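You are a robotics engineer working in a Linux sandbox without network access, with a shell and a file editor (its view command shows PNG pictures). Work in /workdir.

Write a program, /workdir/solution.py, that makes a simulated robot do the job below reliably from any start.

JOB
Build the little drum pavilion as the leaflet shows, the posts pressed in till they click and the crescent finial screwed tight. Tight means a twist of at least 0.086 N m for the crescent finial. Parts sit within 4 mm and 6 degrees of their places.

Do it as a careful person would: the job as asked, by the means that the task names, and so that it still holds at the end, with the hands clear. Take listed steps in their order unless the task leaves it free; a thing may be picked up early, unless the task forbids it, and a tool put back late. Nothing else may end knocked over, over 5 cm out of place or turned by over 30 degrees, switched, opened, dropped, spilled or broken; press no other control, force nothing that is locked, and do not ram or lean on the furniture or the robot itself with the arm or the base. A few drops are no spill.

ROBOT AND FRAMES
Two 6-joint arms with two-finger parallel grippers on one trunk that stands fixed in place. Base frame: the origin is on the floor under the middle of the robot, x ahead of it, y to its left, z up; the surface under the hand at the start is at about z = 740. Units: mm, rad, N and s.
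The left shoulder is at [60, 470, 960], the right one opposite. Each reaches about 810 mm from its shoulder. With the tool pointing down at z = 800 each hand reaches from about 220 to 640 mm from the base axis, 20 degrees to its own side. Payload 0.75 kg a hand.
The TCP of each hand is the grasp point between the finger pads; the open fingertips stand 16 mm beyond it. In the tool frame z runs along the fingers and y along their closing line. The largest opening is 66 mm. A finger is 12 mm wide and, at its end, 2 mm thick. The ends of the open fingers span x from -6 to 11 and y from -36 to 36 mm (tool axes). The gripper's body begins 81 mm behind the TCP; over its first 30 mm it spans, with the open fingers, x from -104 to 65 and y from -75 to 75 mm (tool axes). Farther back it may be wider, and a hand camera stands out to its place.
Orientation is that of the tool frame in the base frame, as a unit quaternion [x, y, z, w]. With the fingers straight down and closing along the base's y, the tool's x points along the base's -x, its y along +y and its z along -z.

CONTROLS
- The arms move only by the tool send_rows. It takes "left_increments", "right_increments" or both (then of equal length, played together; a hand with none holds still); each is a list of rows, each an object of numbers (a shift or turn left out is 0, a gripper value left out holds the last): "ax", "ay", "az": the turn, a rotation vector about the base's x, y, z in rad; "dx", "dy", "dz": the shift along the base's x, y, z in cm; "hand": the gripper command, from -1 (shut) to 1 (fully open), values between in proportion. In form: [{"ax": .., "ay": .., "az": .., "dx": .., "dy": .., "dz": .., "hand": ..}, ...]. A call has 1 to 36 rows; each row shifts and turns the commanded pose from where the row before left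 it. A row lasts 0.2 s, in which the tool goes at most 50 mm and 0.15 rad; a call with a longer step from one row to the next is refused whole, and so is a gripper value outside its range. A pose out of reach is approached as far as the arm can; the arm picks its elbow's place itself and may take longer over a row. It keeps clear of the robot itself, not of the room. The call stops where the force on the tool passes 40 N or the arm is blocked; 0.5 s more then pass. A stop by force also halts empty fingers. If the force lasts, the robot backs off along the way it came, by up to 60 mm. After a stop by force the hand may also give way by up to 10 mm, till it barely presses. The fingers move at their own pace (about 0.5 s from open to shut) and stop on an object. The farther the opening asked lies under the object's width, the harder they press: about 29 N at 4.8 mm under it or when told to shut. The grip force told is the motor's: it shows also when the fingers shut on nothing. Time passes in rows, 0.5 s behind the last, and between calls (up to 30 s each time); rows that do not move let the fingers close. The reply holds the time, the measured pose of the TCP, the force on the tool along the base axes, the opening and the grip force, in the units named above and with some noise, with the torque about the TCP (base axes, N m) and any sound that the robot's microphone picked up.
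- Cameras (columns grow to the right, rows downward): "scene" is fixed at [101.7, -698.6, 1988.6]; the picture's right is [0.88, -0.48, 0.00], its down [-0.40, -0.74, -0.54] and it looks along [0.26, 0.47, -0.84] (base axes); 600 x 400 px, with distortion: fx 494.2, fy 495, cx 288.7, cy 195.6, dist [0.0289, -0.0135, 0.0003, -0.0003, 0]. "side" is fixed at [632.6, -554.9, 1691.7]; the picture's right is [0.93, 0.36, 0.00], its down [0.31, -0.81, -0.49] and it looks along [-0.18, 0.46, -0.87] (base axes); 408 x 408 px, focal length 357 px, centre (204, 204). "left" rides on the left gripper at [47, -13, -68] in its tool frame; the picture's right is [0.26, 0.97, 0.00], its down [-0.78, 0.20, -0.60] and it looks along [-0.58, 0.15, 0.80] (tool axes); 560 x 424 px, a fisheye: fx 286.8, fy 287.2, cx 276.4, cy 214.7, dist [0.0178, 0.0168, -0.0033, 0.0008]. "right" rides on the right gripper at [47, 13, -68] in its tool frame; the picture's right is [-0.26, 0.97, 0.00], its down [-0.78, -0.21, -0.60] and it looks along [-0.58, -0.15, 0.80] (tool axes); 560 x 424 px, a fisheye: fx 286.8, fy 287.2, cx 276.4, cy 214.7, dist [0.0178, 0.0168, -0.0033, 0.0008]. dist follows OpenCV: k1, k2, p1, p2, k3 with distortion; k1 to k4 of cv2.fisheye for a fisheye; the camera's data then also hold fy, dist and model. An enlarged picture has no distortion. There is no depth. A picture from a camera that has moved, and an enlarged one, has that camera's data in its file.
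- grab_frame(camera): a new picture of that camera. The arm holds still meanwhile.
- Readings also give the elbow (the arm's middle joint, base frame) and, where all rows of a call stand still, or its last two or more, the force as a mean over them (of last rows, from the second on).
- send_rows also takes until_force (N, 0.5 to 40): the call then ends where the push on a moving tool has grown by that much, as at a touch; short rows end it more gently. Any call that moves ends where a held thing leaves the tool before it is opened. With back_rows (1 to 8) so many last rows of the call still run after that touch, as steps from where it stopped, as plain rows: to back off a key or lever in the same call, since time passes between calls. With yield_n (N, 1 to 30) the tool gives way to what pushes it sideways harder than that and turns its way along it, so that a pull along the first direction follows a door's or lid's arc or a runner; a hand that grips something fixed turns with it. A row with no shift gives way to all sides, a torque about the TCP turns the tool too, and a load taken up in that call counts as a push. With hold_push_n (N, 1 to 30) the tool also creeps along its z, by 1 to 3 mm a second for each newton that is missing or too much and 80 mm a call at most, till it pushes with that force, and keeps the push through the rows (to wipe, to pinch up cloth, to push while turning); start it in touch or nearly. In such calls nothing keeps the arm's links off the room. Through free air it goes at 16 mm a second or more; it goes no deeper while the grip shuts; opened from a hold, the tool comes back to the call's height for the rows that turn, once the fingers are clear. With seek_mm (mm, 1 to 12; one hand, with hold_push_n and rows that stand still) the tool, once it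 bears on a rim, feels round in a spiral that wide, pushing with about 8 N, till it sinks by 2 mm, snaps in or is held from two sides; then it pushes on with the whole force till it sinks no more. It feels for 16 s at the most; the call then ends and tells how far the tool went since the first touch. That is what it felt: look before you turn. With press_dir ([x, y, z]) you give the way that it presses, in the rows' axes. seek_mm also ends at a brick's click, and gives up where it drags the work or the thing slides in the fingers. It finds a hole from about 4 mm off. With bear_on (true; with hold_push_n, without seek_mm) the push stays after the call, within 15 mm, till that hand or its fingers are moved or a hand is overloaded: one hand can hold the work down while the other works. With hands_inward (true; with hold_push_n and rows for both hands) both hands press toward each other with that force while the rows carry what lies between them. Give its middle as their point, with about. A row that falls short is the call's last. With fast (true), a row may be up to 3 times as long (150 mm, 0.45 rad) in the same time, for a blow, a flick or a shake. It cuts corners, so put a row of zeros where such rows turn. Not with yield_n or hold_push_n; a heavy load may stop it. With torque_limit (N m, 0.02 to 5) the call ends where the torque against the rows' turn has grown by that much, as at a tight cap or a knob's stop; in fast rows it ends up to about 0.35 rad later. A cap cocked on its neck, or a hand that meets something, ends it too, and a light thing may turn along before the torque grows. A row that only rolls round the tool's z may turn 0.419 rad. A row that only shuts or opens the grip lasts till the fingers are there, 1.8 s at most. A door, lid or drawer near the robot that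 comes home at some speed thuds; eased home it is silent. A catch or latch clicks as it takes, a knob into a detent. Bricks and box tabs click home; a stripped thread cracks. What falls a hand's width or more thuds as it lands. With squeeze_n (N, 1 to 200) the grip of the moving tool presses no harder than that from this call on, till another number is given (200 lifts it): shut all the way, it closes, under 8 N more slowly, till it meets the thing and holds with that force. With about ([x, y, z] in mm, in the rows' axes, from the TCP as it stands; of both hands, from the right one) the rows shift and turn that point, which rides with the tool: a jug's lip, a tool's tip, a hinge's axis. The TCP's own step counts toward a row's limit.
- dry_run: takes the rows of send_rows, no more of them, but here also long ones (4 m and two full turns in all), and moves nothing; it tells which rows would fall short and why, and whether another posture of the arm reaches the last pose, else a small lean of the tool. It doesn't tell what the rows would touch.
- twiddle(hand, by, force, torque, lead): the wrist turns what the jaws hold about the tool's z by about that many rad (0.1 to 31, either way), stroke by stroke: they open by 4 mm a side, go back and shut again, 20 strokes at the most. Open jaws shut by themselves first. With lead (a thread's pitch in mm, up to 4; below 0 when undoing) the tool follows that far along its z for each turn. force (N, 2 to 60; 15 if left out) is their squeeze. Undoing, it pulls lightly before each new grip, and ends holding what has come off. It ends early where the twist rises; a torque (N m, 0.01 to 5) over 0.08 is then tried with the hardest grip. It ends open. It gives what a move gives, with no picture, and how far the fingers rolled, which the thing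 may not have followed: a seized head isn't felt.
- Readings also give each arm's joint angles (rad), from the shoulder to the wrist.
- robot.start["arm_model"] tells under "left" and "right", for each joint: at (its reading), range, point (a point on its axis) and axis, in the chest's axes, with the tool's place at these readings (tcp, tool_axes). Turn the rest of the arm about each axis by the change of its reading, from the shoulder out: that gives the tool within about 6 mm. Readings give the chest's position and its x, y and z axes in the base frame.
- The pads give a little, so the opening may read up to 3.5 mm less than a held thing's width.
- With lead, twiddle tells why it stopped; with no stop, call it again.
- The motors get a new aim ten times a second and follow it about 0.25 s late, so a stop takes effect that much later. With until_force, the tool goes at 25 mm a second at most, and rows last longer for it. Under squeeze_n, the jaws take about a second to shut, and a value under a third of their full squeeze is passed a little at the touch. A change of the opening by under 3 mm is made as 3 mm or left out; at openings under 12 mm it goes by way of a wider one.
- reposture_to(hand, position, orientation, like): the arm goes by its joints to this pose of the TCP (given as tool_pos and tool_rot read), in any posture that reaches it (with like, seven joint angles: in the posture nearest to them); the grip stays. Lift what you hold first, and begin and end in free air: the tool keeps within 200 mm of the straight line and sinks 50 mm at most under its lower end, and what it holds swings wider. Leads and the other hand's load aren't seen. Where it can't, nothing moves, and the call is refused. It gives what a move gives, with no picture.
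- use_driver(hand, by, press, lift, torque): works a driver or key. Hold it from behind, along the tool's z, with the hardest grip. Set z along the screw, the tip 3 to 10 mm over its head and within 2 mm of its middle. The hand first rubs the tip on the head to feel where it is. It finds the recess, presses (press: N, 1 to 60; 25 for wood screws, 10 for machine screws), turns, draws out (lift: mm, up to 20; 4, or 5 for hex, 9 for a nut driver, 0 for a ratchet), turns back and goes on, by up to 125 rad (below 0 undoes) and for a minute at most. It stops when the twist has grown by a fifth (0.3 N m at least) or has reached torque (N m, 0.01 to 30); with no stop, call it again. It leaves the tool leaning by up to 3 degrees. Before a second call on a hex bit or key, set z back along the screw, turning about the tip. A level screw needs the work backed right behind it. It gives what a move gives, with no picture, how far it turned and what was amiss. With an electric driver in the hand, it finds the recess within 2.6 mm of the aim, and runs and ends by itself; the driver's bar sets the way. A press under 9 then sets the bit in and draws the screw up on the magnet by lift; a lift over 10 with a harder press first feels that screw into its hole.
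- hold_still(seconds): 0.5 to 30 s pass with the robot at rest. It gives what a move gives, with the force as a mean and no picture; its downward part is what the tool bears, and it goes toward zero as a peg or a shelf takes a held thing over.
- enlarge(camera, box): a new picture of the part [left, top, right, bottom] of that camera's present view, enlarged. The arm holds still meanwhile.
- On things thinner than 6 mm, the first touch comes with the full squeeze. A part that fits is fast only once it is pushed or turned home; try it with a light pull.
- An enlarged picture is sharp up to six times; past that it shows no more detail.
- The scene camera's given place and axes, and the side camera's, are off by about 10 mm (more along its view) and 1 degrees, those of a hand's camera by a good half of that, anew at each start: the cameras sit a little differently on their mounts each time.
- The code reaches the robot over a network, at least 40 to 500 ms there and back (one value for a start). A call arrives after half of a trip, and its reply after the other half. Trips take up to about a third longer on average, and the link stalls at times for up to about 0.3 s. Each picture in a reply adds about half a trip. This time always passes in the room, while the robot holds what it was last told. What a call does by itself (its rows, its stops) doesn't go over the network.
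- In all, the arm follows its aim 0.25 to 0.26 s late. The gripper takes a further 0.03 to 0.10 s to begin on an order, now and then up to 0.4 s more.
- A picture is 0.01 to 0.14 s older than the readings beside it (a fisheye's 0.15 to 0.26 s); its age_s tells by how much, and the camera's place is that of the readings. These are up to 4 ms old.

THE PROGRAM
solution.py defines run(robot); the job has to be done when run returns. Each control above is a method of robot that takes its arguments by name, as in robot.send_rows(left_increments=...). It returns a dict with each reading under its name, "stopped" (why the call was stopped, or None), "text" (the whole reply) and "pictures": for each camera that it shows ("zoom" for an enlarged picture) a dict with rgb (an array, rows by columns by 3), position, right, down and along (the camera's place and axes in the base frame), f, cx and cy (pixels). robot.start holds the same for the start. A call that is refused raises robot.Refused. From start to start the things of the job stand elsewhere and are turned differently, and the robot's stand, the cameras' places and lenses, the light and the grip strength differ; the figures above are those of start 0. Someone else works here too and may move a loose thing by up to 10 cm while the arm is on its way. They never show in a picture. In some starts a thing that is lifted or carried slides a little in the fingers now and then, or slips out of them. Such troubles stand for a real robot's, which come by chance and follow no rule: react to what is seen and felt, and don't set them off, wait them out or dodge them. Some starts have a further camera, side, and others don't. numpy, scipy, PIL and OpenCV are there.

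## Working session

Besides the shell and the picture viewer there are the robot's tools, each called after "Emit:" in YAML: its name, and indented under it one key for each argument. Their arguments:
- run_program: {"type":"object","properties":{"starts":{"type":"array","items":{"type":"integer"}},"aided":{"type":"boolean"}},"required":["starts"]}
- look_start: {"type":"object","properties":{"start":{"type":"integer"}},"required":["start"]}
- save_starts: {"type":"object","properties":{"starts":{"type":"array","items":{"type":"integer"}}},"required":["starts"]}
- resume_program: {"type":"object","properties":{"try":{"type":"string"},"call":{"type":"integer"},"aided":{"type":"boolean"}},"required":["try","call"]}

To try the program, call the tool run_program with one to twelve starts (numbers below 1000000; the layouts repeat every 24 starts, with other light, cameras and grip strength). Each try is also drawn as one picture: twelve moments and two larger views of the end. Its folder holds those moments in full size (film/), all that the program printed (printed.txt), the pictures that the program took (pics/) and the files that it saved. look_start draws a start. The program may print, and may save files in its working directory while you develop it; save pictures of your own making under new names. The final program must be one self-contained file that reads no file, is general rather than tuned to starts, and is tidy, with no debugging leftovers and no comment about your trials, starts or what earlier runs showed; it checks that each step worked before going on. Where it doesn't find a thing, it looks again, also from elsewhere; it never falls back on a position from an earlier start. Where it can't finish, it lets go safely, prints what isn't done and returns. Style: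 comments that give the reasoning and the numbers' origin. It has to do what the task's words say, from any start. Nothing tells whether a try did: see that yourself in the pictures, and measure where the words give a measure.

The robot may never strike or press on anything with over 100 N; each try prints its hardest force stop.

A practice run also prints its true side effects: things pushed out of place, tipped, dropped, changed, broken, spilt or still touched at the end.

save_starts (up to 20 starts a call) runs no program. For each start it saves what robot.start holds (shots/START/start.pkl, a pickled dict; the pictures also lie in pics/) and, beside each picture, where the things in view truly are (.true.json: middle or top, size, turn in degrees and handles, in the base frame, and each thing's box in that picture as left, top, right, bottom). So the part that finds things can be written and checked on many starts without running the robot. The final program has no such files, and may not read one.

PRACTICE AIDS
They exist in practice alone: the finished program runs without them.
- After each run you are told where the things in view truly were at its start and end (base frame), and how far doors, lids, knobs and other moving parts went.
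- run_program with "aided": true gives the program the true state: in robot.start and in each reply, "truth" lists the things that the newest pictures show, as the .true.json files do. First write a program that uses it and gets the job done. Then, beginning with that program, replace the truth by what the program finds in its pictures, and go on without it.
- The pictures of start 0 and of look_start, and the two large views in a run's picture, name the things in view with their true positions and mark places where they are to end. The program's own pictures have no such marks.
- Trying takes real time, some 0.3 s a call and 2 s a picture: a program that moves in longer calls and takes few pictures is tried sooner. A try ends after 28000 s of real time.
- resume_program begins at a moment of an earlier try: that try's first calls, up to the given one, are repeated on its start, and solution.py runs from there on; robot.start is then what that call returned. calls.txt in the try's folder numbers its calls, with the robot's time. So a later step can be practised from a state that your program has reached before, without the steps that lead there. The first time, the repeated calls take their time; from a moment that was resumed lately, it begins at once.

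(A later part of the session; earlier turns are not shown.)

```bash
cd /workdir && cat src/k_job.py
```

```text
# ---------------------------------------------------------------------------
# The job
# ---------------------------------------------------------------------------
TRIES = 5
FACINGS = np.array([-90, -100, -110, -120]) * DEG  # turns of the base that have its front toward the robot
PITCH, DOME_TOP = 0.8, 83.6  # the rod's M5 thread, and where the finial comes to bear in the roof's frame
# Tight is 0.086 N m. The twist read is good to 0.025 N m, so well over that is asked for.
TWIST_WANTED, TWIST_ENOUGH = 0.16, 0.125


class Builder(Handler):
    def __init__(self, robot):
        super().__init__(robot)
        self.base, self.racks, self.drum, self.roof = (self.add(kind) for kind in (BASE, RACKS, DRUM, ROOF))
        self.others = [self.add(kind) for kind in (BEAM, BEAM, DOME, FINIAL)]
        self.tray = self.add(TRAY)
        for kind, pose in RACKED:
            self.add(kind, self.racks, pose)
        self.seats, self.facing = leaflet(self.base, self.roof), None
        self.steps = [("find the parts", self.find_kit), ("keep the drum from rolling", self.chock_drum),
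                      ("set the base in reach", self.set_base)]
        for kind, seats in groupby(self.seats, lambda seat: seat.kind):
            self.steps += [(f"put in a {kind.name}", partial(self.fill, seat)) for seat in seats]
            if kind is POST:  # the clicks jolt the base, and the roof will be in the way
                self.steps.append(("check the parts on the base", partial(self.inspect, DRUM, PLAQUE, BEATER)))
        self.steps += [("screw the finial tight", self.screw),
                       ("check the pavilion", partial(self.inspect, ROOF, PLAQUE, BEATER))]

    def build(self):
        while self.steps:
            self.attempt(*self.steps[0])
            self.steps.pop(0)

    def attempt(self, name, step):
        for _ in range(TRIES):
            try:
                if step != self.find_kit:
                    self.find_lost([thing for thing in self.things if thing is not self.tray])
                return step()
            except Setback as setback:
                print(f"{name}: {setback}")
                for arm in self.arms:
                    with suppress(Setback):
                        self.back_off(arm)
        raise Defeat(f"no success in {TRIES} tries")

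    def finish(self):
        """Puts back whatever is still held and takes the hands clear."""
        for arm in self.arms:
            with suppress(Setback):
                self.back_off(arm)
                if arm.held:
                    self.set_down(arm, arm.taken_from)
            with suppress(Setback):
                self.park(arm)

    def find_kit(self):
        """A first look where each thing is likeliest; whatever this misses is then sought everywhere."""
        self.wake()
        for arm, area, things in zip(self.arms, (LEFT_AREA, RIGHT_AREA),
                                     ([self.racks, self.drum], [self.roof, *self.others, self.tray])):
            # The base lies flat at a known height, so it shows each arm's errors and ties the two together.
            self.survey(MIDDLE_AREA, [self.base], arm=arm)
            if self.base.known:
                self.match(arm, self.overview(arm, (self.base.pose[:2, 3], 90)), self.base)
            self.survey(area, things, fallen=False, arm=arm)

    def chock_drum(self):
        """Taking parts from the tray jolts it: a drum that lies near its rim could roll off the table."""
        x, y, _ = (inv(self.racks.pose) @ self.drum.pose)[:3, 3]
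        if not self.drum.carrier and abs(x) < 85 and abs(y) < 115:
            return
        arm = self.drum.carrier or self.pick(self.drum, self.racks.pose @ CHOCKS)
        self.choose_twin(arm, self.racks.pose @ CHOCKS)
        self.go(arm, self.tool_for(arm, raised(self.racks.pose @ CHOCKS, 70)))
        self.match(arm, arm.snap(), self.racks, self.whole(self.racks))
        self.set_down(arm, self.racks.pose @ CHOCKS)

    # -- the base --------------------------------------------------------------------------------------------
    def best_facing(self, goals):
        """The turn of that pose of the base at which the hands reach the seats best."""
        takings = {thing.kind: self.takings(thing) for thing in {each.kind: each for each in self.things}.values()}

        def effort(goal):
            return sum(min([30] + [cost + arm.strain(tool) for cost, arm, _, grips in takings[seat.kind]
                                   for tool in goal @ seat.in_base @ grips[::1 if seat.kind.twins else 2]])
                       for seat in self.seats) + 3 * abs(yaw_of(goal) - FACINGS[0])

        return yaw_of(min(goals, key=effort))

    def base_way(self):
        """Poses that bring the base between the trays, facing the robot, where the hands reach every seat."""
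        start = self.base.pose
        things = [thing for thing in self.things if thing.known and thing.carrier is None and thing is not self.base]
        obstacles = [(thing.shape, thing.pose) for thing in things]
        parts = [(thing.shape, thing.pose) for thing in things if thing.kind.depth]
        # The trays reach 155 mm from their middles, so there is table under the base's middle and well before it.
        # Nearer than 355 mm, the hand with the plaque would touch the robot's own plate.
        x = max(355, np.mean([tray.pose[0, 3] for tray in (self.racks, self.tray) if tray.known]) - 120)

        def goal_for(yaw):
            return max((at(x, y, BASE_TOP, yaw) for y in range(-200, 201, 5)),
                       key=lambda pose: clearance(BASE.shape, pose, obstacles, 12)
                       + clearance(BASE.shape, pose, parts, 50) / 8 - abs(pose[1, 3] - 10) / 20)

        self.facing = self.facing or self.best_facing([goal_for(yaw) for yaw in FACINGS])
        goal = goal_for(self.facing)
        if close(start, goal, 12, 6):
            return []
        ways = []
        for share, shift in product((0, 0.3, 0.6, 1), range(-45, 46, 9)):
            pivot = between(goal, start, share)[:3, 3] + (0, shift, 0)
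            stops, way = [start, at(*pivot, yaw_of(start)), at(*pivot, self.facing), goal], [start]
            for a, b in zip(stops, stops[1:]):
                step = six(inv(a) @ b)
                count = int(norm(step[:3]) / 0.17 + norm(step[3:]) / 20) + 1
                way += [between(a, b, (k + 1) / count) for k in range(count)]
            rubs = [12 - clearance(BASE.shape, pose, obstacles, 12) for pose in way]
            ways.append((max(rubs) + np.sum(rubs) / 10 + (pivot[0] - x) / 30 + abs(shift) / 30, way))
        return min(ways, key=lambda option: option[0])[1]

    def set_base(self):
        for _ in range(6):
            way = self.base_way()
            if not way:
                return
            self.drag_base(way)

    def drag_base(self, way):
        """The base is too heavy and too wide to lift. This pinches the bridge between its slots and drags it
        along the way, as far as one grip reaches."""
        base, options = self.base, []
        for arm, heading, tilt, roll in product(self.free_arms, BASE.headings, np.arange(-30, 51, 10) * DEG, (0, -0.2, 0.2)):
            grip = at(z=-4 - 17 * abs(roll)) @ frame((0, roll, 0)) @ grip_pose(BASE, (0, 0, 0), heading, tilt)
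            strains = np.array([max(arm.strain(pose @ grip), arm.strain(pose @ grip @ at(z=-STANDOFF))) for pose in way])
            count = np.argmax(np.r_[strains, np.inf] > 3)
            if count > 1:
                options.append((strains[:count].max() + 6 * tilt ** 2 + 60 * abs(roll) - count, arm, grip, count))
        if not options:
            raise Setback("the base is out of reach")
        _, arm, grip, count = min(options, key=lambda option: option[0])
        self.park(self.other(arm))
        self.go(arm, base.pose @ grip @ at(z=-STANDOFF), BASE.opening)
        for back in (20, 17, 0):
            if not self.match(arm, arm.snap(), base):
                base.lose()
                raise Setback("the base isn't where it was")
            arm.move(base.pose @ grip @ at(z=-back), 6)
        arm.set_opening(0, squeeze_n=FULL_SQUEEZE)
        if abs(arm.opening - BASE.width) > 4:
            self.belief.loosen(base.where, base.slack())
            raise Setback("the fingers didn't close on the base")
        path = [q for a, b in zip([base.pose] + way[1:], way[1:count]) for q in arm.line(b @ grip, 20, a @ grip)]
        # Arm and fingers give by some 10 mm and 8 degrees before the base slides: what is seen to be missing is added.
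        for _ in range(4):
            if not self.pull(arm, path) or count < len(way) or close(base.pose, way[-1], 3, 2):
                break
            path = arm.line(way[-1] @ inv(base.pose) @ arm.pose_at(arm.aim), 5)
        arm.relax()
        arm.set_opening(BASE.opening)
        self.withdraw(arm)
        for thing in (self.racks, *self.others):  # it may have brushed them
            self.belief.loosen(thing.where, thing.slack() / 4)
        if not self.match(arm, arm.snap(), base):
            base.lose()
            raise Setback("the base didn't follow")

    def pull(self, arm, path):
        """Moves the hand that holds the base. Tells whether the base is then seen where the hand took it."""
        hold = inv(arm.pose) @ self.base.pose
        try:
            arm.follow(path)
        finally:
            end = arm.pose @ hold
            self.belief.reset(self.base.where, at(*end[:2, 3], BASE_TOP, yaw_of(end)), self.base.slack())
        return self.match(arm, arm.snap(), self.base)

    # -- the parts -------------------------------------------------------------------------------------------
    def fill(self, seat):
        taken = [each.thing for each in self.seats]
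        thing = seat.thing = seat.thing or next(t for t in self.things if t.kind is seat.kind and t not in taken)
        if seat is self.seats[0] and thing.carrier is not self.base:
            self.set_base()  # should someone have moved it, this is the last chance to take it by its slots
        arm = thing.carrier if thing.carrier in self.arms else None
        if seat.kind in (BEATER, POST) and norm(self.miss(thing, seat.pose)[:2]) < 6:  # it stands in its hole
            arm = arm or self.grasp(thing, seat.pose)
        else:
            arm = arm or self.pick(thing, seat.pose)
            self.insert(arm, seat)
        if seat.kind is POST:
            self.press_home(arm, seat)
        elif seat.kind is BEATER:
            self.balance(arm, seat)
        else:
            self.let_go(arm, seat.carrier)
        with suppress(Setback):
            self.withdraw(arm)
        if thing in self.fixed:
            return
        if not self.watch(seat) and not self.watch(seat):
            thing.lose()
            raise Setback(f"the {seat.kind.name} didn't stay")
        if not self.sits(seat):
            raise Setback(f"the {seat.kind.name} sits askew")

    def sits(self, seat):
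        """Whether the part is well within the 4 mm and 6 degrees allowed; a beater, whether it stands on its foot.
        One camera can be misled by a wrong edge, so before a no the other has the last word."""
        def within():
            off, middle = inv(seat.pose) @ seat.thing.pose, seat.kind.shape.middle
            lean = np.arccos(min(1, abs(off[0, 0]))) if seat.kind is DRUM else lean_of(off)
            return norm(apply(off, middle) - middle) < 3.2 and lean < (1.5 if seat.kind is BEATER else 4.5) * DEG

        return within() or self.watch(seat, -1) and within()

    def plumb(self, arm, seat, heights, degrees):
        """Rights the held part in its hole, moving it through these heights, till it leans by less than degrees."""
        for _ in range(4):
            for height in heights:
                arm.follow(arm.line(self.tool_for(arm, raised(seat.pose, height)), 2.5))
            self.belief.loosen(seat.thing.where, seat.thing.slack() / 8)
            self.watch(seat)
            if self.miss(seat.thing, seat.pose)[2] < degrees * DEG:
                return

    def balance(self, arm, seat):
        """A beater is top-heavy and its hole is wide: it stands plumb on its foot, or else creeps over to
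        10 degrees. So it is set down lightly, all push is taken off, and the fingers part by a hair first.
        The jolt of letting go may tip it even so; then it is taken again."""
        grip = inv(seat.thing.where.value)
        for attempt in range(10):
            if attempt:
                self.regrip(arm, seat, grip, BEATER.width)
            self.plumb(arm, seat, (3, -0.7), 0.9)
            arm.relax()
            arm.set_opening(BEATER.width + 1.6)
            self.let_go(arm, seat.carrier)
            arm.wait(3)  # it tips slowly
            if not self.watch(seat) or self.sits(seat):
                return

    def press_home(self, arm, seat):
        """The click takes about 15 N, and a weak grip slides down the post at less.
        The post is then taken by its tenon, where the fingertips can push on its shoulder."""
        post = seat.thing
        turn = frame(six(inv(post.where.value))[:3])
        self.press(arm, seat, 3)
        if not arm.clicked:
            self.regrip(arm, seat, raised(turn, TENON_GRIP) @ at(*(4 * UP - PAD)), TENON_WIDTH)
            self.press(arm, seat, 9)
        if not arm.clicked:
            raise Setback("the post didn't click")
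        # It is one with the base now, and shows the cameras where that is.
        self.base.shape = self.base.shape.joined(post.shape, seat.local)
        self.things.remove(post)
        self.fixed.append(post)

    def press(self, arm, seat, slide):
        """Pushes straight down, ever harder, till the post clicks or the fingers have slid that far. Then lets go.
        For the push, each joint is set off by its share of the force."""
        if not arm.clicked and self.miss(seat.thing, seat.pose)[2] > 1.5 * DEG:
            self.plumb(arm, seat, (1,), 1.5)
        q = arm.reach(self.tool_for(arm, raised(seat.pose, -0.5)))
        for force in (6, 9, 13, 18, 24):
            if arm.clicked or self.miss(seat.thing, seat.pose)[1] < -slide:
                break
            arm.follow([q - force * jacobian(arm.hand, q)[5] / STIFFNESS], rest=2)
        arm.relax()
        self.let_go(arm, seat.carrier)
        self.belief.reset(seat.thing.where, seat.local, spread(2.5, 1))

    # -- the finial ------------------------------------------------------------------------------------------
    def plan_strokes(self, finial):
        """The rod is too far out for an upright hand, so a tilted one swings about it.
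        Gives the arm, its grip and the angles that a stroke runs through (clockwise from above)."""
        foot, obstacles, options = at(*finial.pose[:3, 3]), self.obstacles(finial), []
        for arm, tilt, swing in product(self.arms, TILTS, (60, 50, 40, 30)):
            grip = grip_pose(FINIAL, FINIAL.grips[0], np.arctan2(*(foot[:3, 3] - SHOULDER[arm.hand])[1::-1]), tilt)
            cost = max(self.hold_cost(arm, foot @ at(yaw=a * DEG) @ grip, FINIAL.opening, obstacles) for a in (swing, 0, -swing))
            options.append((cost + 4 * tilt ** 2 - swing / 20, arm, grip, np.arange(swing, -swing - 1, -5) * DEG))
        cost, *plan = min(options, key=lambda option: option[0])
        if cost == np.inf:
            raise Setback("the finial is out of reach")
        return plan

    def screw(self):
        seat, roof_seat = self.seats[-1], next(each for each in self.seats if each.kind is ROOF)
        finial, roof = seat.thing, self.roof
        finial.shape = SPUN_FINIAL
        arm, grip, angles = self.plan_strokes(finial)

        def tool(angle, share=0.0):
            """The roof has play on the beams; with share, the hand eases it back toward their middle."""
            drift = ((roof_seat.pose - roof.pose)[:3, 3] * (1, 1, 0)).clip(-1.5, 1.5)
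            return at(*apply(roof.pose, (0, 0, finial.where.value[2, 3])) + share * drift, angle) @ grip

        def twists(enough=np.inf):
            """Turns in steps of 5 degrees and reads the twist, as means of two neighbouring readings."""
            readings = []
            for angle in angles[1:15]:
                arm.follow([arm.reach(tool(angle))], rest=2)
                readings.append(arm.twist)
                if len(readings) > 1 and np.mean(readings[-2:]) > enough:
                    break
            return np.convolve(readings, (0.5, 0.5), "valid")

        def swing_back():
            arm.relax()
            arm.set_opening(FINIAL.opening)
            self.belief.loosen(roof.where, spread((0.05, 0.05, 0.7), (1, 1, 0.05)))
            self.belief.loosen(finial.where, spread(0.1, (0.1, 0.1, 0.3)))
            now = yaw_of(arm.pose_at(arm.aim) @ inv(grip))
            arm.follow([arm.reach(tool(angle)) for angle in np.linspace(now, angles[0], int((angles[0] - now) / 0.14) + 2)])
            arm.learn_lag()
            for each in self.arms:
                picture = each.snap(np.vstack([roof.corners, finial.corners]) if each is arm else seat.points)
                self.match(each, picture, roof)
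            if not self.look_at(self.other(arm), finial) and not self.watch(seat):
                raise Setback("the finial can't be seen")
            arm.move(tool(angles[0]), 4)

        self.face(self.other(arm), seat.points, [tool(angle) for angle in (angles[0], 0, angles[-1])], finial)
        self.go(arm, tool(0) @ at(z=-STANDOFF), FINIAL.opening)
        self.watch(seat)
        arm.move(tool(0), 6)
        swing_back()
        idle = twists().mean()  # the joints' own friction, read with open fingers
        turned_by, best = 0.0, []
        for _ in range(60):
            swing_back()
            if best and (best[-1] > TWIST_WANTED or sum(twist > TWIST_ENOUGH for twist in best) > 1):
                break
            # The thread runs free for about six turns. A light grip slips on the nut before it could strip it.
            bearing = turned_by > 2 * np.pi * 6.3
            if not bearing:
                arm.set_opening(0, squeeze_n=20)
                try:
                    arm.follow([arm.reach(tool(angle, k / len(angles))) for k, angle in enumerate(angles)], torque_limit=0.12)
                    turned_by += angles[0] - angles[-1]
                except Stopped:
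                    swing_back()
                    bearing = finial.where.value[2, 3] < DOME_TOP + 1.5 * PITCH
            if bearing:
                arm.set_opening(0, squeeze_n=FULL_SQUEEZE)
                best.append(twists(idle + TWIST_WANTED).max() - idle)
        else:
            raise Defeat("the finial doesn't get tight")
        print(f"the finial is tight: {max(best):.2f} N m")
        self.withdraw(arm)

    # -- the last look ---------------------------------------------------------------------------------------
    def inspect(self, *kinds):
        """Looks at these parts from two sides, and sets right any that has shifted."""
        for seat in self.seats:
            if seat.kind in kinds:
                if seat.thing.carrier is seat.carrier:
                    self.belief.loosen(seat.thing.where, spread(2, 0.5))
                    for arm in self.arms:
                        self.face(arm, seat.points, but=seat.thing)
                    if not self.watch(seat) and not self.watch(seat):
                        raise Setback(f"the {seat.kind.name} isn't seen in its place")
                if seat.thing.carrier is not seat.carrier or not self.sits(seat):
                    if seat.kind is ROOF:
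                        raise Setback("the roof sits askew")
                    self.fill(seat)


def run(robot):
    builder = Builder(robot)
    try:
        builder.build()
    except (Defeat, robot.Refused) as reason:
        print(f"Giving up: {reason}. Not done: " + "; ".join(name for name, _ in builder.steps))
    builder.finish()
```

```bash
cd /workdir && cat src/i_handling.py src/h_finder.py
```

```text
# ---------------------------------------------------------------------------
# Handling: choosing a grip, picking up, lining up by sight, lowering, letting go
# ---------------------------------------------------------------------------
TILTS = np.arange(0, 56, 5) * DEG
STANDOFF = 45  # the hand comes in and leaves over this length, along its fingers
FULL_SQUEEZE = 200  # lifts the limit on the grip
HOVER = 5  # the gap under a part while it is lined up


def grip_pose(kind, point, heading, tilt):
    """The tool's pose in the part's frame."""
    return pointing(heading, tilt, point) @ at(*(kind.deep * UP - PAD))


def twins_of(kind):
    """The turns that leave a part looking the same. The drum is also round about its x."""
    count = kind.twins or 24
    rolls = np.arange(0, 360, 15) * DEG if kind is DRUM else (0,)
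    return np.array([at(yaw=2 * np.pi * k / count) @ frame((roll, 0, 0)) for k in range(count) for roll in rolls])


class Handler(Finder):
    def hold_cost(self, arm, tool, opening, obstacles, least=-1, limit=np.inf):
        """How bad it is to have the hand there and to come and go: by the arm's strain, the room left,
        and how far the fingers' closing line is from level."""
        poses, strain = [tool, tool @ at(z=-STANDOFF), raised(tool, 25)], 0
        for pose in poses:
            strain = max(strain, arm.strain(pose))
            if strain >= limit:
                return np.inf
        hand = hand_shape(arm.hand, opening)
        rooms = np.array([min(clearance(hand, pose, [obstacle], 16) for pose in poses) for obstacle in obstacles])
        return strain + np.sum(((16 - rooms) / 7) ** 2) + 12 * tool[2, 1] ** 2 if rooms.min() > least else np.inf

    def best_hold(self, arm, tools, opening, obstacles, least=-1, limit=np.inf):
        """The least hold_cost of these tool poses, if it is under the limit, and which of them has it."""
        best = (np.inf, 0)
        for k in np.argsort([arm.strain(tool) for tool in tools]):
            best = min(best, (self.hold_cost(arm, tools[k], opening, obstacles, least, min(limit, best[0])), k))
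        return best

    def takings(self, thing):
        """The ways to take a part where it is, best first: (cost, arm, grip, the grip and all its twins)."""
        kind, obstacles, options = thing.kind, self.obstacles(thing), []
        for arm, point, heading, tilt in product(self.arms, kind.grips, kind.headings, TILTS):
            grips = twins_of(kind) @ grip_pose(kind, point, heading, tilt)
            cost, k = self.best_hold(arm, thing.pose @ grips, kind.opening, obstacles)
            if cost < np.inf:  # the nearer to its foot a part is held, the less it swivels in the fingers
                options.append((cost + norm(point) / 40 + 3 * (tilt - 10 * DEG) ** 2, arm, grips[k], grips))
        return sorted(options, key=lambda option: option[0])

    def choose_grip(self, thing, seat):
        """The arm and the grip that suit both where the part is and its seat."""
        least, choice, obstacles = np.inf, None, self.obstacles(thing)
        for cost, arm, grip, grips in self.takings(thing):
            cost += self.best_hold(arm, seat @ grips, thing.kind.opening, obstacles, limit=least - cost)[0]
            if cost < least:
                least, choice = cost, (arm, grip)
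        if not choice:
            (thing.carrier or thing).lose()  # so it is measured afresh
            raise Setback(f"no grip for the {thing.kind.name}")
        return choice

    def grasp(self, thing, seat):
        """Closes in on the part, looking at each stop, and shuts the fingers on it."""
        kind = thing.kind
        arm, grip = self.choose_grip(thing, seat)
        arm.anchor()
        far = next(back for back in (100, 75, STANDOFF) if arm.strain(thing.pose @ grip @ at(z=-back)) < np.inf)
        self.go(arm, thing.pose @ grip @ at(z=-far), kind.opening)
        for back in (STANDOFF, STANDOFF / 2, 0, 0, 0):
            if not self.look_at(arm, thing) and not self.look_at(arm, thing):
                thing.misses += 1  # one in a rack has most likely gone along with the tray
                (thing.carrier if thing.carrier and thing.misses < 3 else thing).lose()
                raise Setback(f"the {kind.name} isn't where it was")
            if norm(six(inv(arm.pose) @ thing.pose @ grip)[3:] / (1.2, 0.8, 1.2)) < 1:
                break
            if back and self.hold_cost(arm, thing.pose @ grip, kind.opening, self.obstacles(thing), -3) == np.inf:
                raise Setback(f"the {kind.name} needs another grip")
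            arm.move(thing.pose @ grip @ at(z=-back), 16 if back == STANDOFF else 8)
        self.pinch(arm, thing, kind.width)
        return arm

    def pinch(self, arm, thing, width):
        arm.set_opening(0, squeeze_n=FULL_SQUEEZE)
        if not max(width - 4, 0.3 * width) < arm.opening < width + 2:
            self.belief.loosen(thing.where, thing.slack())
            raise Setback(f"the fingers didn't close on the {thing.kind.name}")
        if thing.carrier:
            self.belief.loosen(thing.carrier.where, thing.carrier.slack() / 100)
        arm.held, arm.taken_from, arm.clicked = thing, thing.pose, False
        thing.hang_on(arm)
        self.belief.loosen(thing.where, spread(0.5, 0.6) + thing.slack() / 8)

    def regrip(self, arm, seat, grip, width):
        """Takes hold again of the part that stands in its seat between the open fingers."""
        for _ in range(4):
            if close(arm.pose, seat.thing.pose @ grip, 1.6, 5):
                break
            arm.move(seat.thing.pose @ grip, 4)
            self.watch(seat)
        self.pinch(arm, seat.thing, width)

    def pick(self, thing, seat):
        arm = self.grasp(thing, seat)
        arm.move(raised(arm.pose_at(arm.aim), max(25, thing.kind.depth + 8)), 5)
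        self.look_at(arm, thing)
        return arm

    def choose_twin(self, arm, seat):
        """Of the frames that the held part may be given, takes the one that suits the arm best at the seat."""
        thing, twins = arm.held, twins_of(arm.held.kind)
        cost, k = self.best_hold(arm, seat @ inv(thing.where.value @ twins), thing.kind.opening, self.obstacles(thing), -3)
        if cost == np.inf:
            raise Setback(f"the {thing.kind.name} can't be put in as it is held")
        thing.hang_on(arm, twins[k])

    @staticmethod
    def tool_for(arm, pose):
        """The pose to ask of the arm so that what it holds has this one."""
        return pose @ inv(arm.held.where.value) @ inv(arm.play.value)

    @staticmethod
    def miss(thing, pose):
        """How far the part's foot is off the pose: sideways, upward, and its lean."""
        off = inv(pose) @ thing.pose
        foot = thing.shape.points[thing.shape.points[:, 2] < thing.shape.points[:, 2].min() + 1]
        if thing.kind is FINIAL or not thing.kind.twins:
            foot = foot.mean(0, keepdims=True)
        shifts = apply(off, foot) - foot
        return norm(shifts[:, :2], axis=1).max(), shifts[:, 2].max(), lean_of(off)

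    def watch(self, seat, order=1):
        """Both cameras measure the part and its carrier, each in one picture. Tells whether the part was seen."""
        thing, seen = seat.thing, []
        self.belief.loosen(thing.where, thing.slack() / 400)
        for arm in self.arms[::order]:
            picture = arm.snap(np.vstack([seat.points, thing.corners]))
            seen.append([self.match(arm, picture, each) for each in (seat.carrier, thing)])
        carrier_seen, thing_seen = np.any(seen, 0)
        if not carrier_seen:
            (seat.carrier.carrier or seat.carrier).lose()
            raise Setback(f"the {seat.carrier.kind.name} isn't where it was")
        return thing_seen

    def line_up(self, arm, seat):
        """Brings the held part just over its seat."""
        thing, height = arm.held, seat.kind.depth + HOVER
        for attempt in range(7):
            if not self.watch(seat):
                self.belief.loosen(thing.where, 2 * thing.slack())  # it may have slid in the fingers
                continue
            aside, above, _ = self.miss(thing, raised(seat.pose, height))
            if attempt and aside < 0.7 + 0.4 * attempt and abs(above) < 3:
                return
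            arm.move(self.tool_for(arm, raised(seat.pose, height)), 4)
        raise Setback(f"the {thing.kind.name} can't be lined up")

    def enter(self, arm, seat):
        """Lowers the lined-up part by 5 mm past the first touch. The arm is soft, so a part that lands
        on the rim is pressed only lightly; it is then rubbed round in widening circles till it sinks."""
        mouth = self.tool_for(arm, raised(seat.pose, seat.kind.depth - 5))
        arm.follow(arm.line(mouth, 2.5))
        for radius in (1.2, 2.4, None):
            if self.miss(arm.held, seat.pose)[1] < seat.kind.depth - 2.2:
                return True
            if radius:
                arm.follow([arm.reach(at(*point) @ mouth) for point in circle(radius, 0, sides=10) + [(radius, 0, 0), (0, 0, 0)]])
        return False

    def settle(self, arm, seat):
        aside = at(*seat.carrier.pose[:3, :3] @ seat.aside)
        near, home = (self.tool_for(arm, aside @ raised(seat.pose, z)) for z in (min(3, seat.kind.depth - 4), -1.8))
        arm.follow(arm.line(near, 2.5) + arm.line(home, 2.5, near))
        self.belief.loosen(seat.carrier.where, seat.carrier.slack() / 100)

    def insert(self, arm, seat):
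        """Carries the held part to its seat and lowers it in, till both cameras agree that it is home."""
        thing = arm.held
        self.choose_twin(arm, seat.pose)
        over = raised(seat.pose, thing.kind.depth)
        self.face(self.other(arm), seat.points, [self.tool_for(arm, over)])
        self.go(arm, self.tool_for(arm, raised(over, 20)))
        for _ in range(3):
            self.line_up(arm, seat)
            if self.enter(arm, seat) or thing.kind.depth < 5:
                self.settle(arm, seat)
            if self.watch(seat) and self.miss(thing, seat.pose)[1] < np.clip(thing.kind.depth - 2.5, 1.5, 3) or arm.clicked:
                return
            arm.move(self.tool_for(arm, raised(thing.pose, thing.kind.depth + HOVER - self.miss(thing, seat.pose)[1])), 4)
        raise Setback(f"the {thing.kind.name} doesn't go in")

    def let_go(self, arm, carrier):
        thing, arm.held = arm.held, None
        thing.hang_on(carrier)
        self.belief.loosen(thing.where, spread(2.5, 1))
        arm.set_opening(thing.kind.opening)

    @staticmethod
    def withdraw(arm):
        arm.move(arm.pose_at(arm.aim) @ at(z=-STANDOFF), 7)

    def set_down(self, arm, pose):
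        """Puts the held part down where no close fit is needed."""
        self.go(arm, self.tool_for(arm, raised(pose, 25)))
        arm.follow(arm.line(self.tool_for(arm, raised(pose, -1)), 3))
        self.let_go(arm, None)
        self.withdraw(arm)

    def back_off(self, arm):
        """Gets the hand out of a tight spot: with a part straight up, else back along its fingers."""
        if not arm.held and arm.shut:
            arm.set_opening(min(arm.opening + 8, WIDE_OPEN))
        if self.room(arm, arm.q, self.obstacles(arm.held), arm.opening) < 20:
            with suppress(Setback):
                tool = arm.pose_at(arm.aim)
                arm.move(raised(tool, arm.held.kind.depth + 10) if arm.held else tool @ at(z=-STANDOFF), 5)
# ---------------------------------------------------------------------------
# Finding things whose place isn't known
# ---------------------------------------------------------------------------
# Three overlapping squares (middle, half width) cover the table as far as the arms reach.
LEFT_AREA, MIDDLE_AREA, RIGHT_AREA = (((460, y), 200) for y in (320, 0, -280))


class Finder(Bench):
    def overview(self, arm, area, turn=0.0):
        """A picture of the area from high above, turned by this much from the way out from the shoulder."""
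        middle, reach = np.r_[area[0], TABLE], area[1]
        heading = np.arctan2(*(middle - SHOULDER[arm.hand])[1::-1]) + turn
        poses = [self.viewpoint(arm, middle, 260 + 1.4 * reach, heading, tilt * DEG) for tilt in range(-15, 31, 5)]
        self.go(arm, min(poses, key=lambda pose: arm.strain(pose) + 20 * (1 + pose[2, 2])), WIDE_OPEN)
        return arm.snap(middle + np.array(circle(reach + 50, 0)))

    def whole(self, thing):
        """The thing's shape with all that it carries, less the beaters, which may lean any way."""
        shape = thing.shape
        for other in self.things:
            if other.carrier is thing and other.kind is not BEATER:
                shape = shape.joined(self.whole(other), other.where.value)
        return shape

    def seek(self, arm, picture, thing, area, rests):
        """Scans the picture for a lost thing. A find counts once an enlarged picture bears it out."""
        kind, shape, eye = thing.kind, self.whole(thing), arm.eye().pose
        rise = 4 if kind.depth else 0  # a part may lie on the table or on a tray
        found = []
        for rest in rests:
            turn = 2 * np.pi if rest is not UPRIGHT else 2 * np.pi / kind.twins if kind.twins else 0
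            rest = rest @ at(*-kind.shape.middle)
            found += scan(picture, eye, shape, raised(rest, TABLE + rise - apply(rest, shape.points)[:, 2].min()), turn, *area)
        screens, obstacles = self.screens(arm), self.obstacles()

        def suppose(pose):
            """Height and lean are known from the table."""
            covariance = thing.in_room(spread((kind.wobble, kind.wobble, 20), (40, 40, rise + 0.05)), pose)
            self.belief.reset(thing.where, pose, covariance)

        def fit_in(view, pose):
            """The scan has put the outline within a step of the truth."""
            suppose(pose)
            guess, covariance = self.belief.expect(arm.eye(), thing.place())
            outline = Outline(picture, shape, guess, border=-200)
            slopes = (outline.slopes() / outline.scale[:, None, None]).reshape(-1, 6)
            covariance = inv(inv(2 * covariance) + slopes.T @ slopes * 2 / len(slopes) / shape.coarseness ** 2)
            return Fit(view, shape, guess, covariance, screens)

        def merit(fit):
            return (fit.support + fit.weakest) * (fit.outline.exposed > 0.55)

        poses = []
        for cost, pose in sorted(found, key=lambda item: item[0])[:200]:
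            new = all(norm(apply(pose, shape.corners) - apply(other, shape.corners), axis=1).max() > 4 * shape.coarseness
                      for other in poses)
            if cost < 0.7 and len(poses) < 8 and new and all(
                    other.gap(apply(inv(place) @ pose, kind.shape.middle)) > -3 for other, place in obstacles):
                poses.append(pose)
        rough = sorted(((fit_in(picture, pose), pose) for pose in poses), key=lambda item: -merit(item[0]))
        for first, pose in rough[:3]:
            if merit(first) > 0.7:
                enlarged = arm.snap(apply(eye @ first.pose, shape.corners))
                # The scan is too coarse to tell which way the crescent faces.
                yaws = np.arange(0, 180, 15) * DEG if kind is FINIAL else np.zeros(3)
                fit, pose = max(((fit_in(enlarged, each), each) for each in (pose @ at(yaw=yaw) for yaw in yaws)),
                                key=lambda item: merit(item[0]))
                suppose(pose)
                if fit.support > 0.66 and merit(fit) > 1.35 and fit.surprise < 5 and all(
                        norm((eye @ fit.pose - other.pose)[:3, 3]) > 15 for other in self.things + self.fixed
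                        if other.kind is kind and other.known):
                    self.belief.learn(arm.eye, thing.place, fit.pose, fit.weight, fit.pull)
                    thing.lost = False
                    return

    def survey(self, area, things, turn=0.0, fallen=True, arm=None):
        things = [thing for thing in things if thing.lost]
        if not things:
            return
        arm = arm or min(self.free_arms, key=lambda each: norm(area[0] - SHOULDER[each.hand][:2]))
        picture = self.overview(arm, area, turn)
        for thing in things:
            self.seek(arm, picture, thing, area, thing.kind.rests[:None if fallen else 1])
        for tray, thing in product(self.things, things):
            if tray.kind is TRAY and tray.known and thing.kind.depth and thing.known:
                self.ground(thing, tray)

    def ground(self, thing, tray):
        """Height and lean are seen poorly from high above, but a part that is well over the tray lies flat on it."""
        local = inv(tray.pose) @ thing.pose
        if (np.abs(local[:3, 3]) < (115, 145, 9)).all() and lean_of(local) < 8 * DEG:
            self.belief.learn(tray.place, thing.place, at(*local[:2, 3], 0, yaw_of(local)),
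                              inv(spread((0.3, 0.3, 1000), (1000, 1000, 0.5))))

    def find_lost(self, things):
        """Looks near where each thing was (it may have been moved by 10 cm), then all over, from three sides."""
        if not any(thing.lost for thing in things):
            return
        for arm in self.arms:
            self.park(arm)
        areas = [(thing.pose[:2, 3], 150) for thing in things if thing.lost and thing.pose[0, 3] > 0]
        for turn, area in product((0, 40 * DEG, -40 * DEG), areas + [LEFT_AREA, MIDDLE_AREA, RIGHT_AREA]):
            with suppress(Setback):
                self.survey(area, things, turn)
        for thing in things:
            if thing.lost:
                raise Defeat(f"the {thing.kind.name} is nowhere to be seen")
```

Emit:
run_program:
  starts: [5,17,27,28]
  aided: true

```text
start 5: the program ran to its end; ended at 1179 s after 884 calls; force stops 0; side effects: none; picture: runs/033_start5/film.png
truly, at the start (base frame, mm): drum stand base middle [392.0, -109.0, 753.0], turned 71.0 degrees; drum cradle middle [487.0, 293.0, 783.0], turned -88.0 degrees; drum cradle middle [490.0, 233.0, 783.0], turned -88.0 degrees; little drum middle [376.0, 264.0, 774.0], turned -88.0 degrees; front plaque middle [376.0, 144.0, 768.0], turned -88.0 degrees; drum beater middle [492.0, 168.0, 785.0], turned -88.0 degrees; drum beater middle [494.0, 118.0, 785.0], turned -88.0 degrees; roof beam middle [331.0, -393.0, 754.0], turned -64.0 degrees; roof beam middle [404.0, -380.0, 754.0], turned -90.0 degrees; little roof middle [567.0, -380.0, 794.0], turned -90.0 degrees; little dome middle [457.0, -330.0, 761.0], turned -90.0 degrees; dark post middle [585.0, 302.0, 819.0], turned -88.0 degrees; dark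 post middle [587.0, 247.0, 819.0], turned -88.0 degrees; dark post middle [589.0, 192.0, 819.0], turned -88.0 degrees; dark post middle [591.0, 137.0, 819.0], turned -88.0 degrees; crescent finial middle [445.0, -412.0, 765.0], turned -89.0 degrees
truly, at the end (base frame, mm): drum stand base middle [354.0, -59.0, 753.0], turned -102.0 degrees; drum cradle middle [359.0, -36.0, 787.0], turned -102.0 degrees; drum cradle middle [350.0, -82.0, 787.0], turned -102.0 degrees; little drum middle [354.0, -59.0, 835.0], turned -102.0 degrees; front plaque middle [296.0, -47.0, 772.0], turned -102.0 degrees; drum beater middle [315.0, 50.0, 789.0], turned -100.0 degrees; drum beater middle [275.0, -143.0, 789.0], turned -102.0 degrees; roof beam middle [389.0, -67.0, 885.0], turned 77.0 degrees; roof beam middle [319.0, -51.0, 885.0], turned -103.0 degrees; little roof middle [354.0, -58.0, 930.0], turned -104.0 degrees; little dome middle [354.0, -57.0, 954.0], turned -26.0 degrees; dark post middle [334.0, 22.0, 821.0], turned -133.0 degrees; dark post middle [405.0, 7.0, 821.0], turned 139.0 degrees; dark post middle [303.0, -125.0, 821.0], turned -122.0 degrees; dark post middle [374.0, -140.0, 821.0], turned -133.0 degrees; crescent finial middle [354.0, -58.0, 984.0], turned -128.0 degrees
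868 the finial is tight: 0.17 N m

start 17: the program ran to its end; ended at 1373 s after 933 calls; force stops 0; side effects: none; picture: runs/033_start17/film.png
truly, at the start (base frame, mm): drum stand base middle [418.0, -82.0, 753.0], turned -98.0 degrees; drum cradle middle [517.0, 285.0, 783.0], turned -89.0 degrees; drum cradle middle [519.0, 225.0, 783.0], turned -89.0 degrees; little drum middle [405.0, 258.0, 774.0], turned -89.0 degrees; front plaque middle [403.0, 137.0, 768.0], turned -89.0 degrees; drum beater middle [520.0, 160.0, 785.0], turned -89.0 degrees; drum beater middle [521.0, 110.0, 785.0], turned -89.0 degrees; roof beam middle [348.0, -339.0, 754.0], turned 91.0 degrees; roof beam middle [394.0, -401.0, 754.0], turned -103.0 degrees; little roof middle [563.0, -391.0, 794.0], turned -95.0 degrees; little dome middle [419.0, -243.0, 758.0], turned 161.0 degrees; dark post middle [615.0, 292.0, 819.0], turned -89.0 degrees; dark post middle [616.0, 237.0, 819.0], turned -89.0 degrees; dark post middle [617.0, 182.0, 819.0], turned -89.0 degrees; dark post middle [618.0, 127.0, 819.0], turned -89.0 degrees; crescent finial middle [459.0, -355.0, 765.0], turned -124.0 degrees
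truly, at the end (base frame, mm): drum stand base middle [373.0, -80.0, 753.0], turned -119.0 degrees; drum cradle middle [385.0, -61.0, 787.0], turned -119.0 degrees; drum cradle middle [362.0, -101.0, 787.0], turned -119.0 degrees; little drum middle [374.0, -81.0, 835.0], turned -119.0 degrees; front plaque middle [322.0, -52.0, 772.0], turned -119.0 degrees; drum beater middle [368.0, 34.0, 789.0], turned -105.0 degrees; drum beater middle [273.0, -136.0, 789.0], turned -144.0 degrees; roof beam middle [405.0, -98.0, 885.0], turned 60.0 degrees; roof beam middle [342.0, -62.0, 885.0], turned -120.0 degrees; little roof middle [374.0, -80.0, 930.0], turned -121.0 degrees; little dome middle [374.0, -80.0, 954.0], turned 35.0 degrees; dark post middle [378.0, 3.0, 821.0], turned -138.0 degrees; dark post middle [441.0, -32.0, 821.0], turned -150.0 degrees; dark post middle [305.0, -128.0, 821.0], turned -149.0 degrees; dark post middle [368.0, -163.0, 821.0], turned -136.0 degrees; crescent finial middle [374.0, -80.0, 984.0], turned -142.0 degrees
240 put in a beater: the left arm doesn't reach
427 put in a post: the fingers didn't close on the post
917 the finial is tight: 0.19 N m

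start 27: the program ran to its end; ended at 1153 s after 846 calls; force stops 0; side effects: none; picture: runs/033_start27/film.png
truly, at the start (base frame, mm): drum stand base middle [409.0, 27.0, 753.0], turned 94.0 degrees; drum cradle middle [517.0, 385.0, 783.0], turned -87.0 degrees; drum cradle middle [520.0, 325.0, 783.0], turned -87.0 degrees; little drum middle [373.0, 405.0, 774.0], turned 148.0 degrees; front plaque middle [407.0, 234.0, 768.0], turned -87.0 degrees; drum beater middle [524.0, 260.0, 785.0], turned -87.0 degrees; drum beater middle [526.0, 210.0, 785.0], turned -87.0 degrees; roof beam middle [337.0, -199.0, 754.0], turned -110.0 degrees; roof beam middle [402.0, -276.0, 754.0], turned -90.0 degrees; little roof middle [565.0, -276.0, 794.0], turned -90.0 degrees; little dome middle [455.0, -226.0, 761.0], turned -90.0 degrees; dark post middle [614.0, 396.0, 819.0], turned -87.0 degrees; dark post middle [617.0, 341.0, 819.0], turned -87.0 degrees; dark post middle [620.0, 286.0, 819.0], turned -87.0 degrees; dark post middle [623.0, 231.0, 819.0], turned -87.0 degrees; crescent finial middle [452.0, -313.0, 765.0], turned -142.0 degrees
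truly, at the end (base frame, mm): drum stand base middle [372.0, 22.0, 753.0], turned -121.0 degrees; drum cradle middle [384.0, 41.0, 787.0], turned -121.0 degrees; drum cradle middle [361.0, 2.0, 787.0], turned -121.0 degrees; little drum middle [373.0, 22.0, 835.0], turned 59.0 degrees; front plaque middle [322.0, 53.0, 772.0], turned -121.0 degrees; drum beater middle [371.0, 137.0, 789.0], turned -107.0 degrees; drum beater middle [270.0, -31.0, 789.0], turned -121.0 degrees; roof beam middle [402.0, 3.0, 885.0], turned -122.0 degrees; roof beam middle [342.0, 41.0, 885.0], turned -122.0 degrees; little roof middle [373.0, 22.0, 930.0], turned -123.0 degrees; little dome middle [373.0, 22.0, 954.0], turned -43.0 degrees; dark post middle [380.0, 104.0, 821.0], turned -138.0 degrees; dark post middle [442.0, 67.0, 821.0], turned 103.0 degrees; dark post middle [302.0, -24.0, 821.0], turned -123.0 degrees; dark post middle [364.0, -61.0, 821.0], turned -164.0 degrees; crescent finial middle [373.0, 22.0, 984.0], turned -153.0 degrees
582 put in a finial: the finial isn't where it was
829 the finial is tight: 0.23 N m

start 28: the program ran to its end; ended at 1204 s after 830 calls; force stops 0; side effects: none; picture: runs/033_start28/film.png
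truly, at the start (base frame, mm): drum stand base middle [444.0, 25.0, 753.0], turned 24.0 degrees; drum cradle middle [467.0, 382.0, 783.0], turned -87.0 degrees; drum cradle middle [470.0, 322.0, 783.0], turned -87.0 degrees; little drum middle [402.0, 391.0, 775.0], turned 96.0 degrees; front plaque middle [357.0, 231.0, 768.0], turned -87.0 degrees; drum beater middle [474.0, 257.0, 785.0], turned -87.0 degrees; drum beater middle [476.0, 207.0, 785.0], turned -87.0 degrees; roof beam middle [297.0, -329.0, 754.0], turned -94.0 degrees; roof beam middle [352.0, -277.0, 754.0], turned -93.0 degrees; little roof middle [508.0, -361.0, 794.0], turned 86.0 degrees; little dome middle [410.0, -185.0, 761.0], turned -129.0 degrees; dark post middle [564.0, 392.0, 819.0], turned -87.0 degrees; dark post middle [567.0, 337.0, 819.0], turned -87.0 degrees; dark post middle [570.0, 282.0, 819.0], turned -87.0 degrees; dark post middle [573.0, 227.0, 819.0], turned -87.0 degrees; crescent finial middle [411.0, -345.0, 765.0], turned -140.0 degrees
truly, at the end (base frame, mm): drum stand base middle [365.0, 9.0, 753.0], turned -92.0 degrees; drum cradle middle [367.0, 32.0, 787.0], turned -92.0 degrees; drum cradle middle [365.0, -14.0, 787.0], turned -92.0 degrees; little drum middle [366.0, 8.0, 835.0], turned 88.0 degrees; front plaque middle [306.0, 11.0, 772.0], turned -92.0 degrees; drum beater middle [308.0, 110.0, 789.0], turned -121.0 degrees; drum beater middle [301.0, -87.0, 789.0], turned -107.0 degrees; roof beam middle [329.0, 9.0, 885.0], turned 87.0 degrees; roof beam middle [401.0, 7.0, 885.0], turned -93.0 degrees; little roof middle [365.0, 8.0, 930.0], turned 86.0 degrees; little dome middle [365.0, 7.0, 954.0], turned -129.0 degrees; dark post middle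 [332.0, 85.0, 821.0], turned -121.0 degrees; dark post middle [404.0, 82.0, 821.0], turned -136.0 degrees; dark post middle [326.0, -65.0, 821.0], turned 146.0 degrees; dark post middle [398.0, -67.0, 821.0], turned -133.0 degrees; crescent finial middle [365.0, 8.0, 984.0], turned -121.0 degrees
816 the finial is tight: 0.23 N m
```

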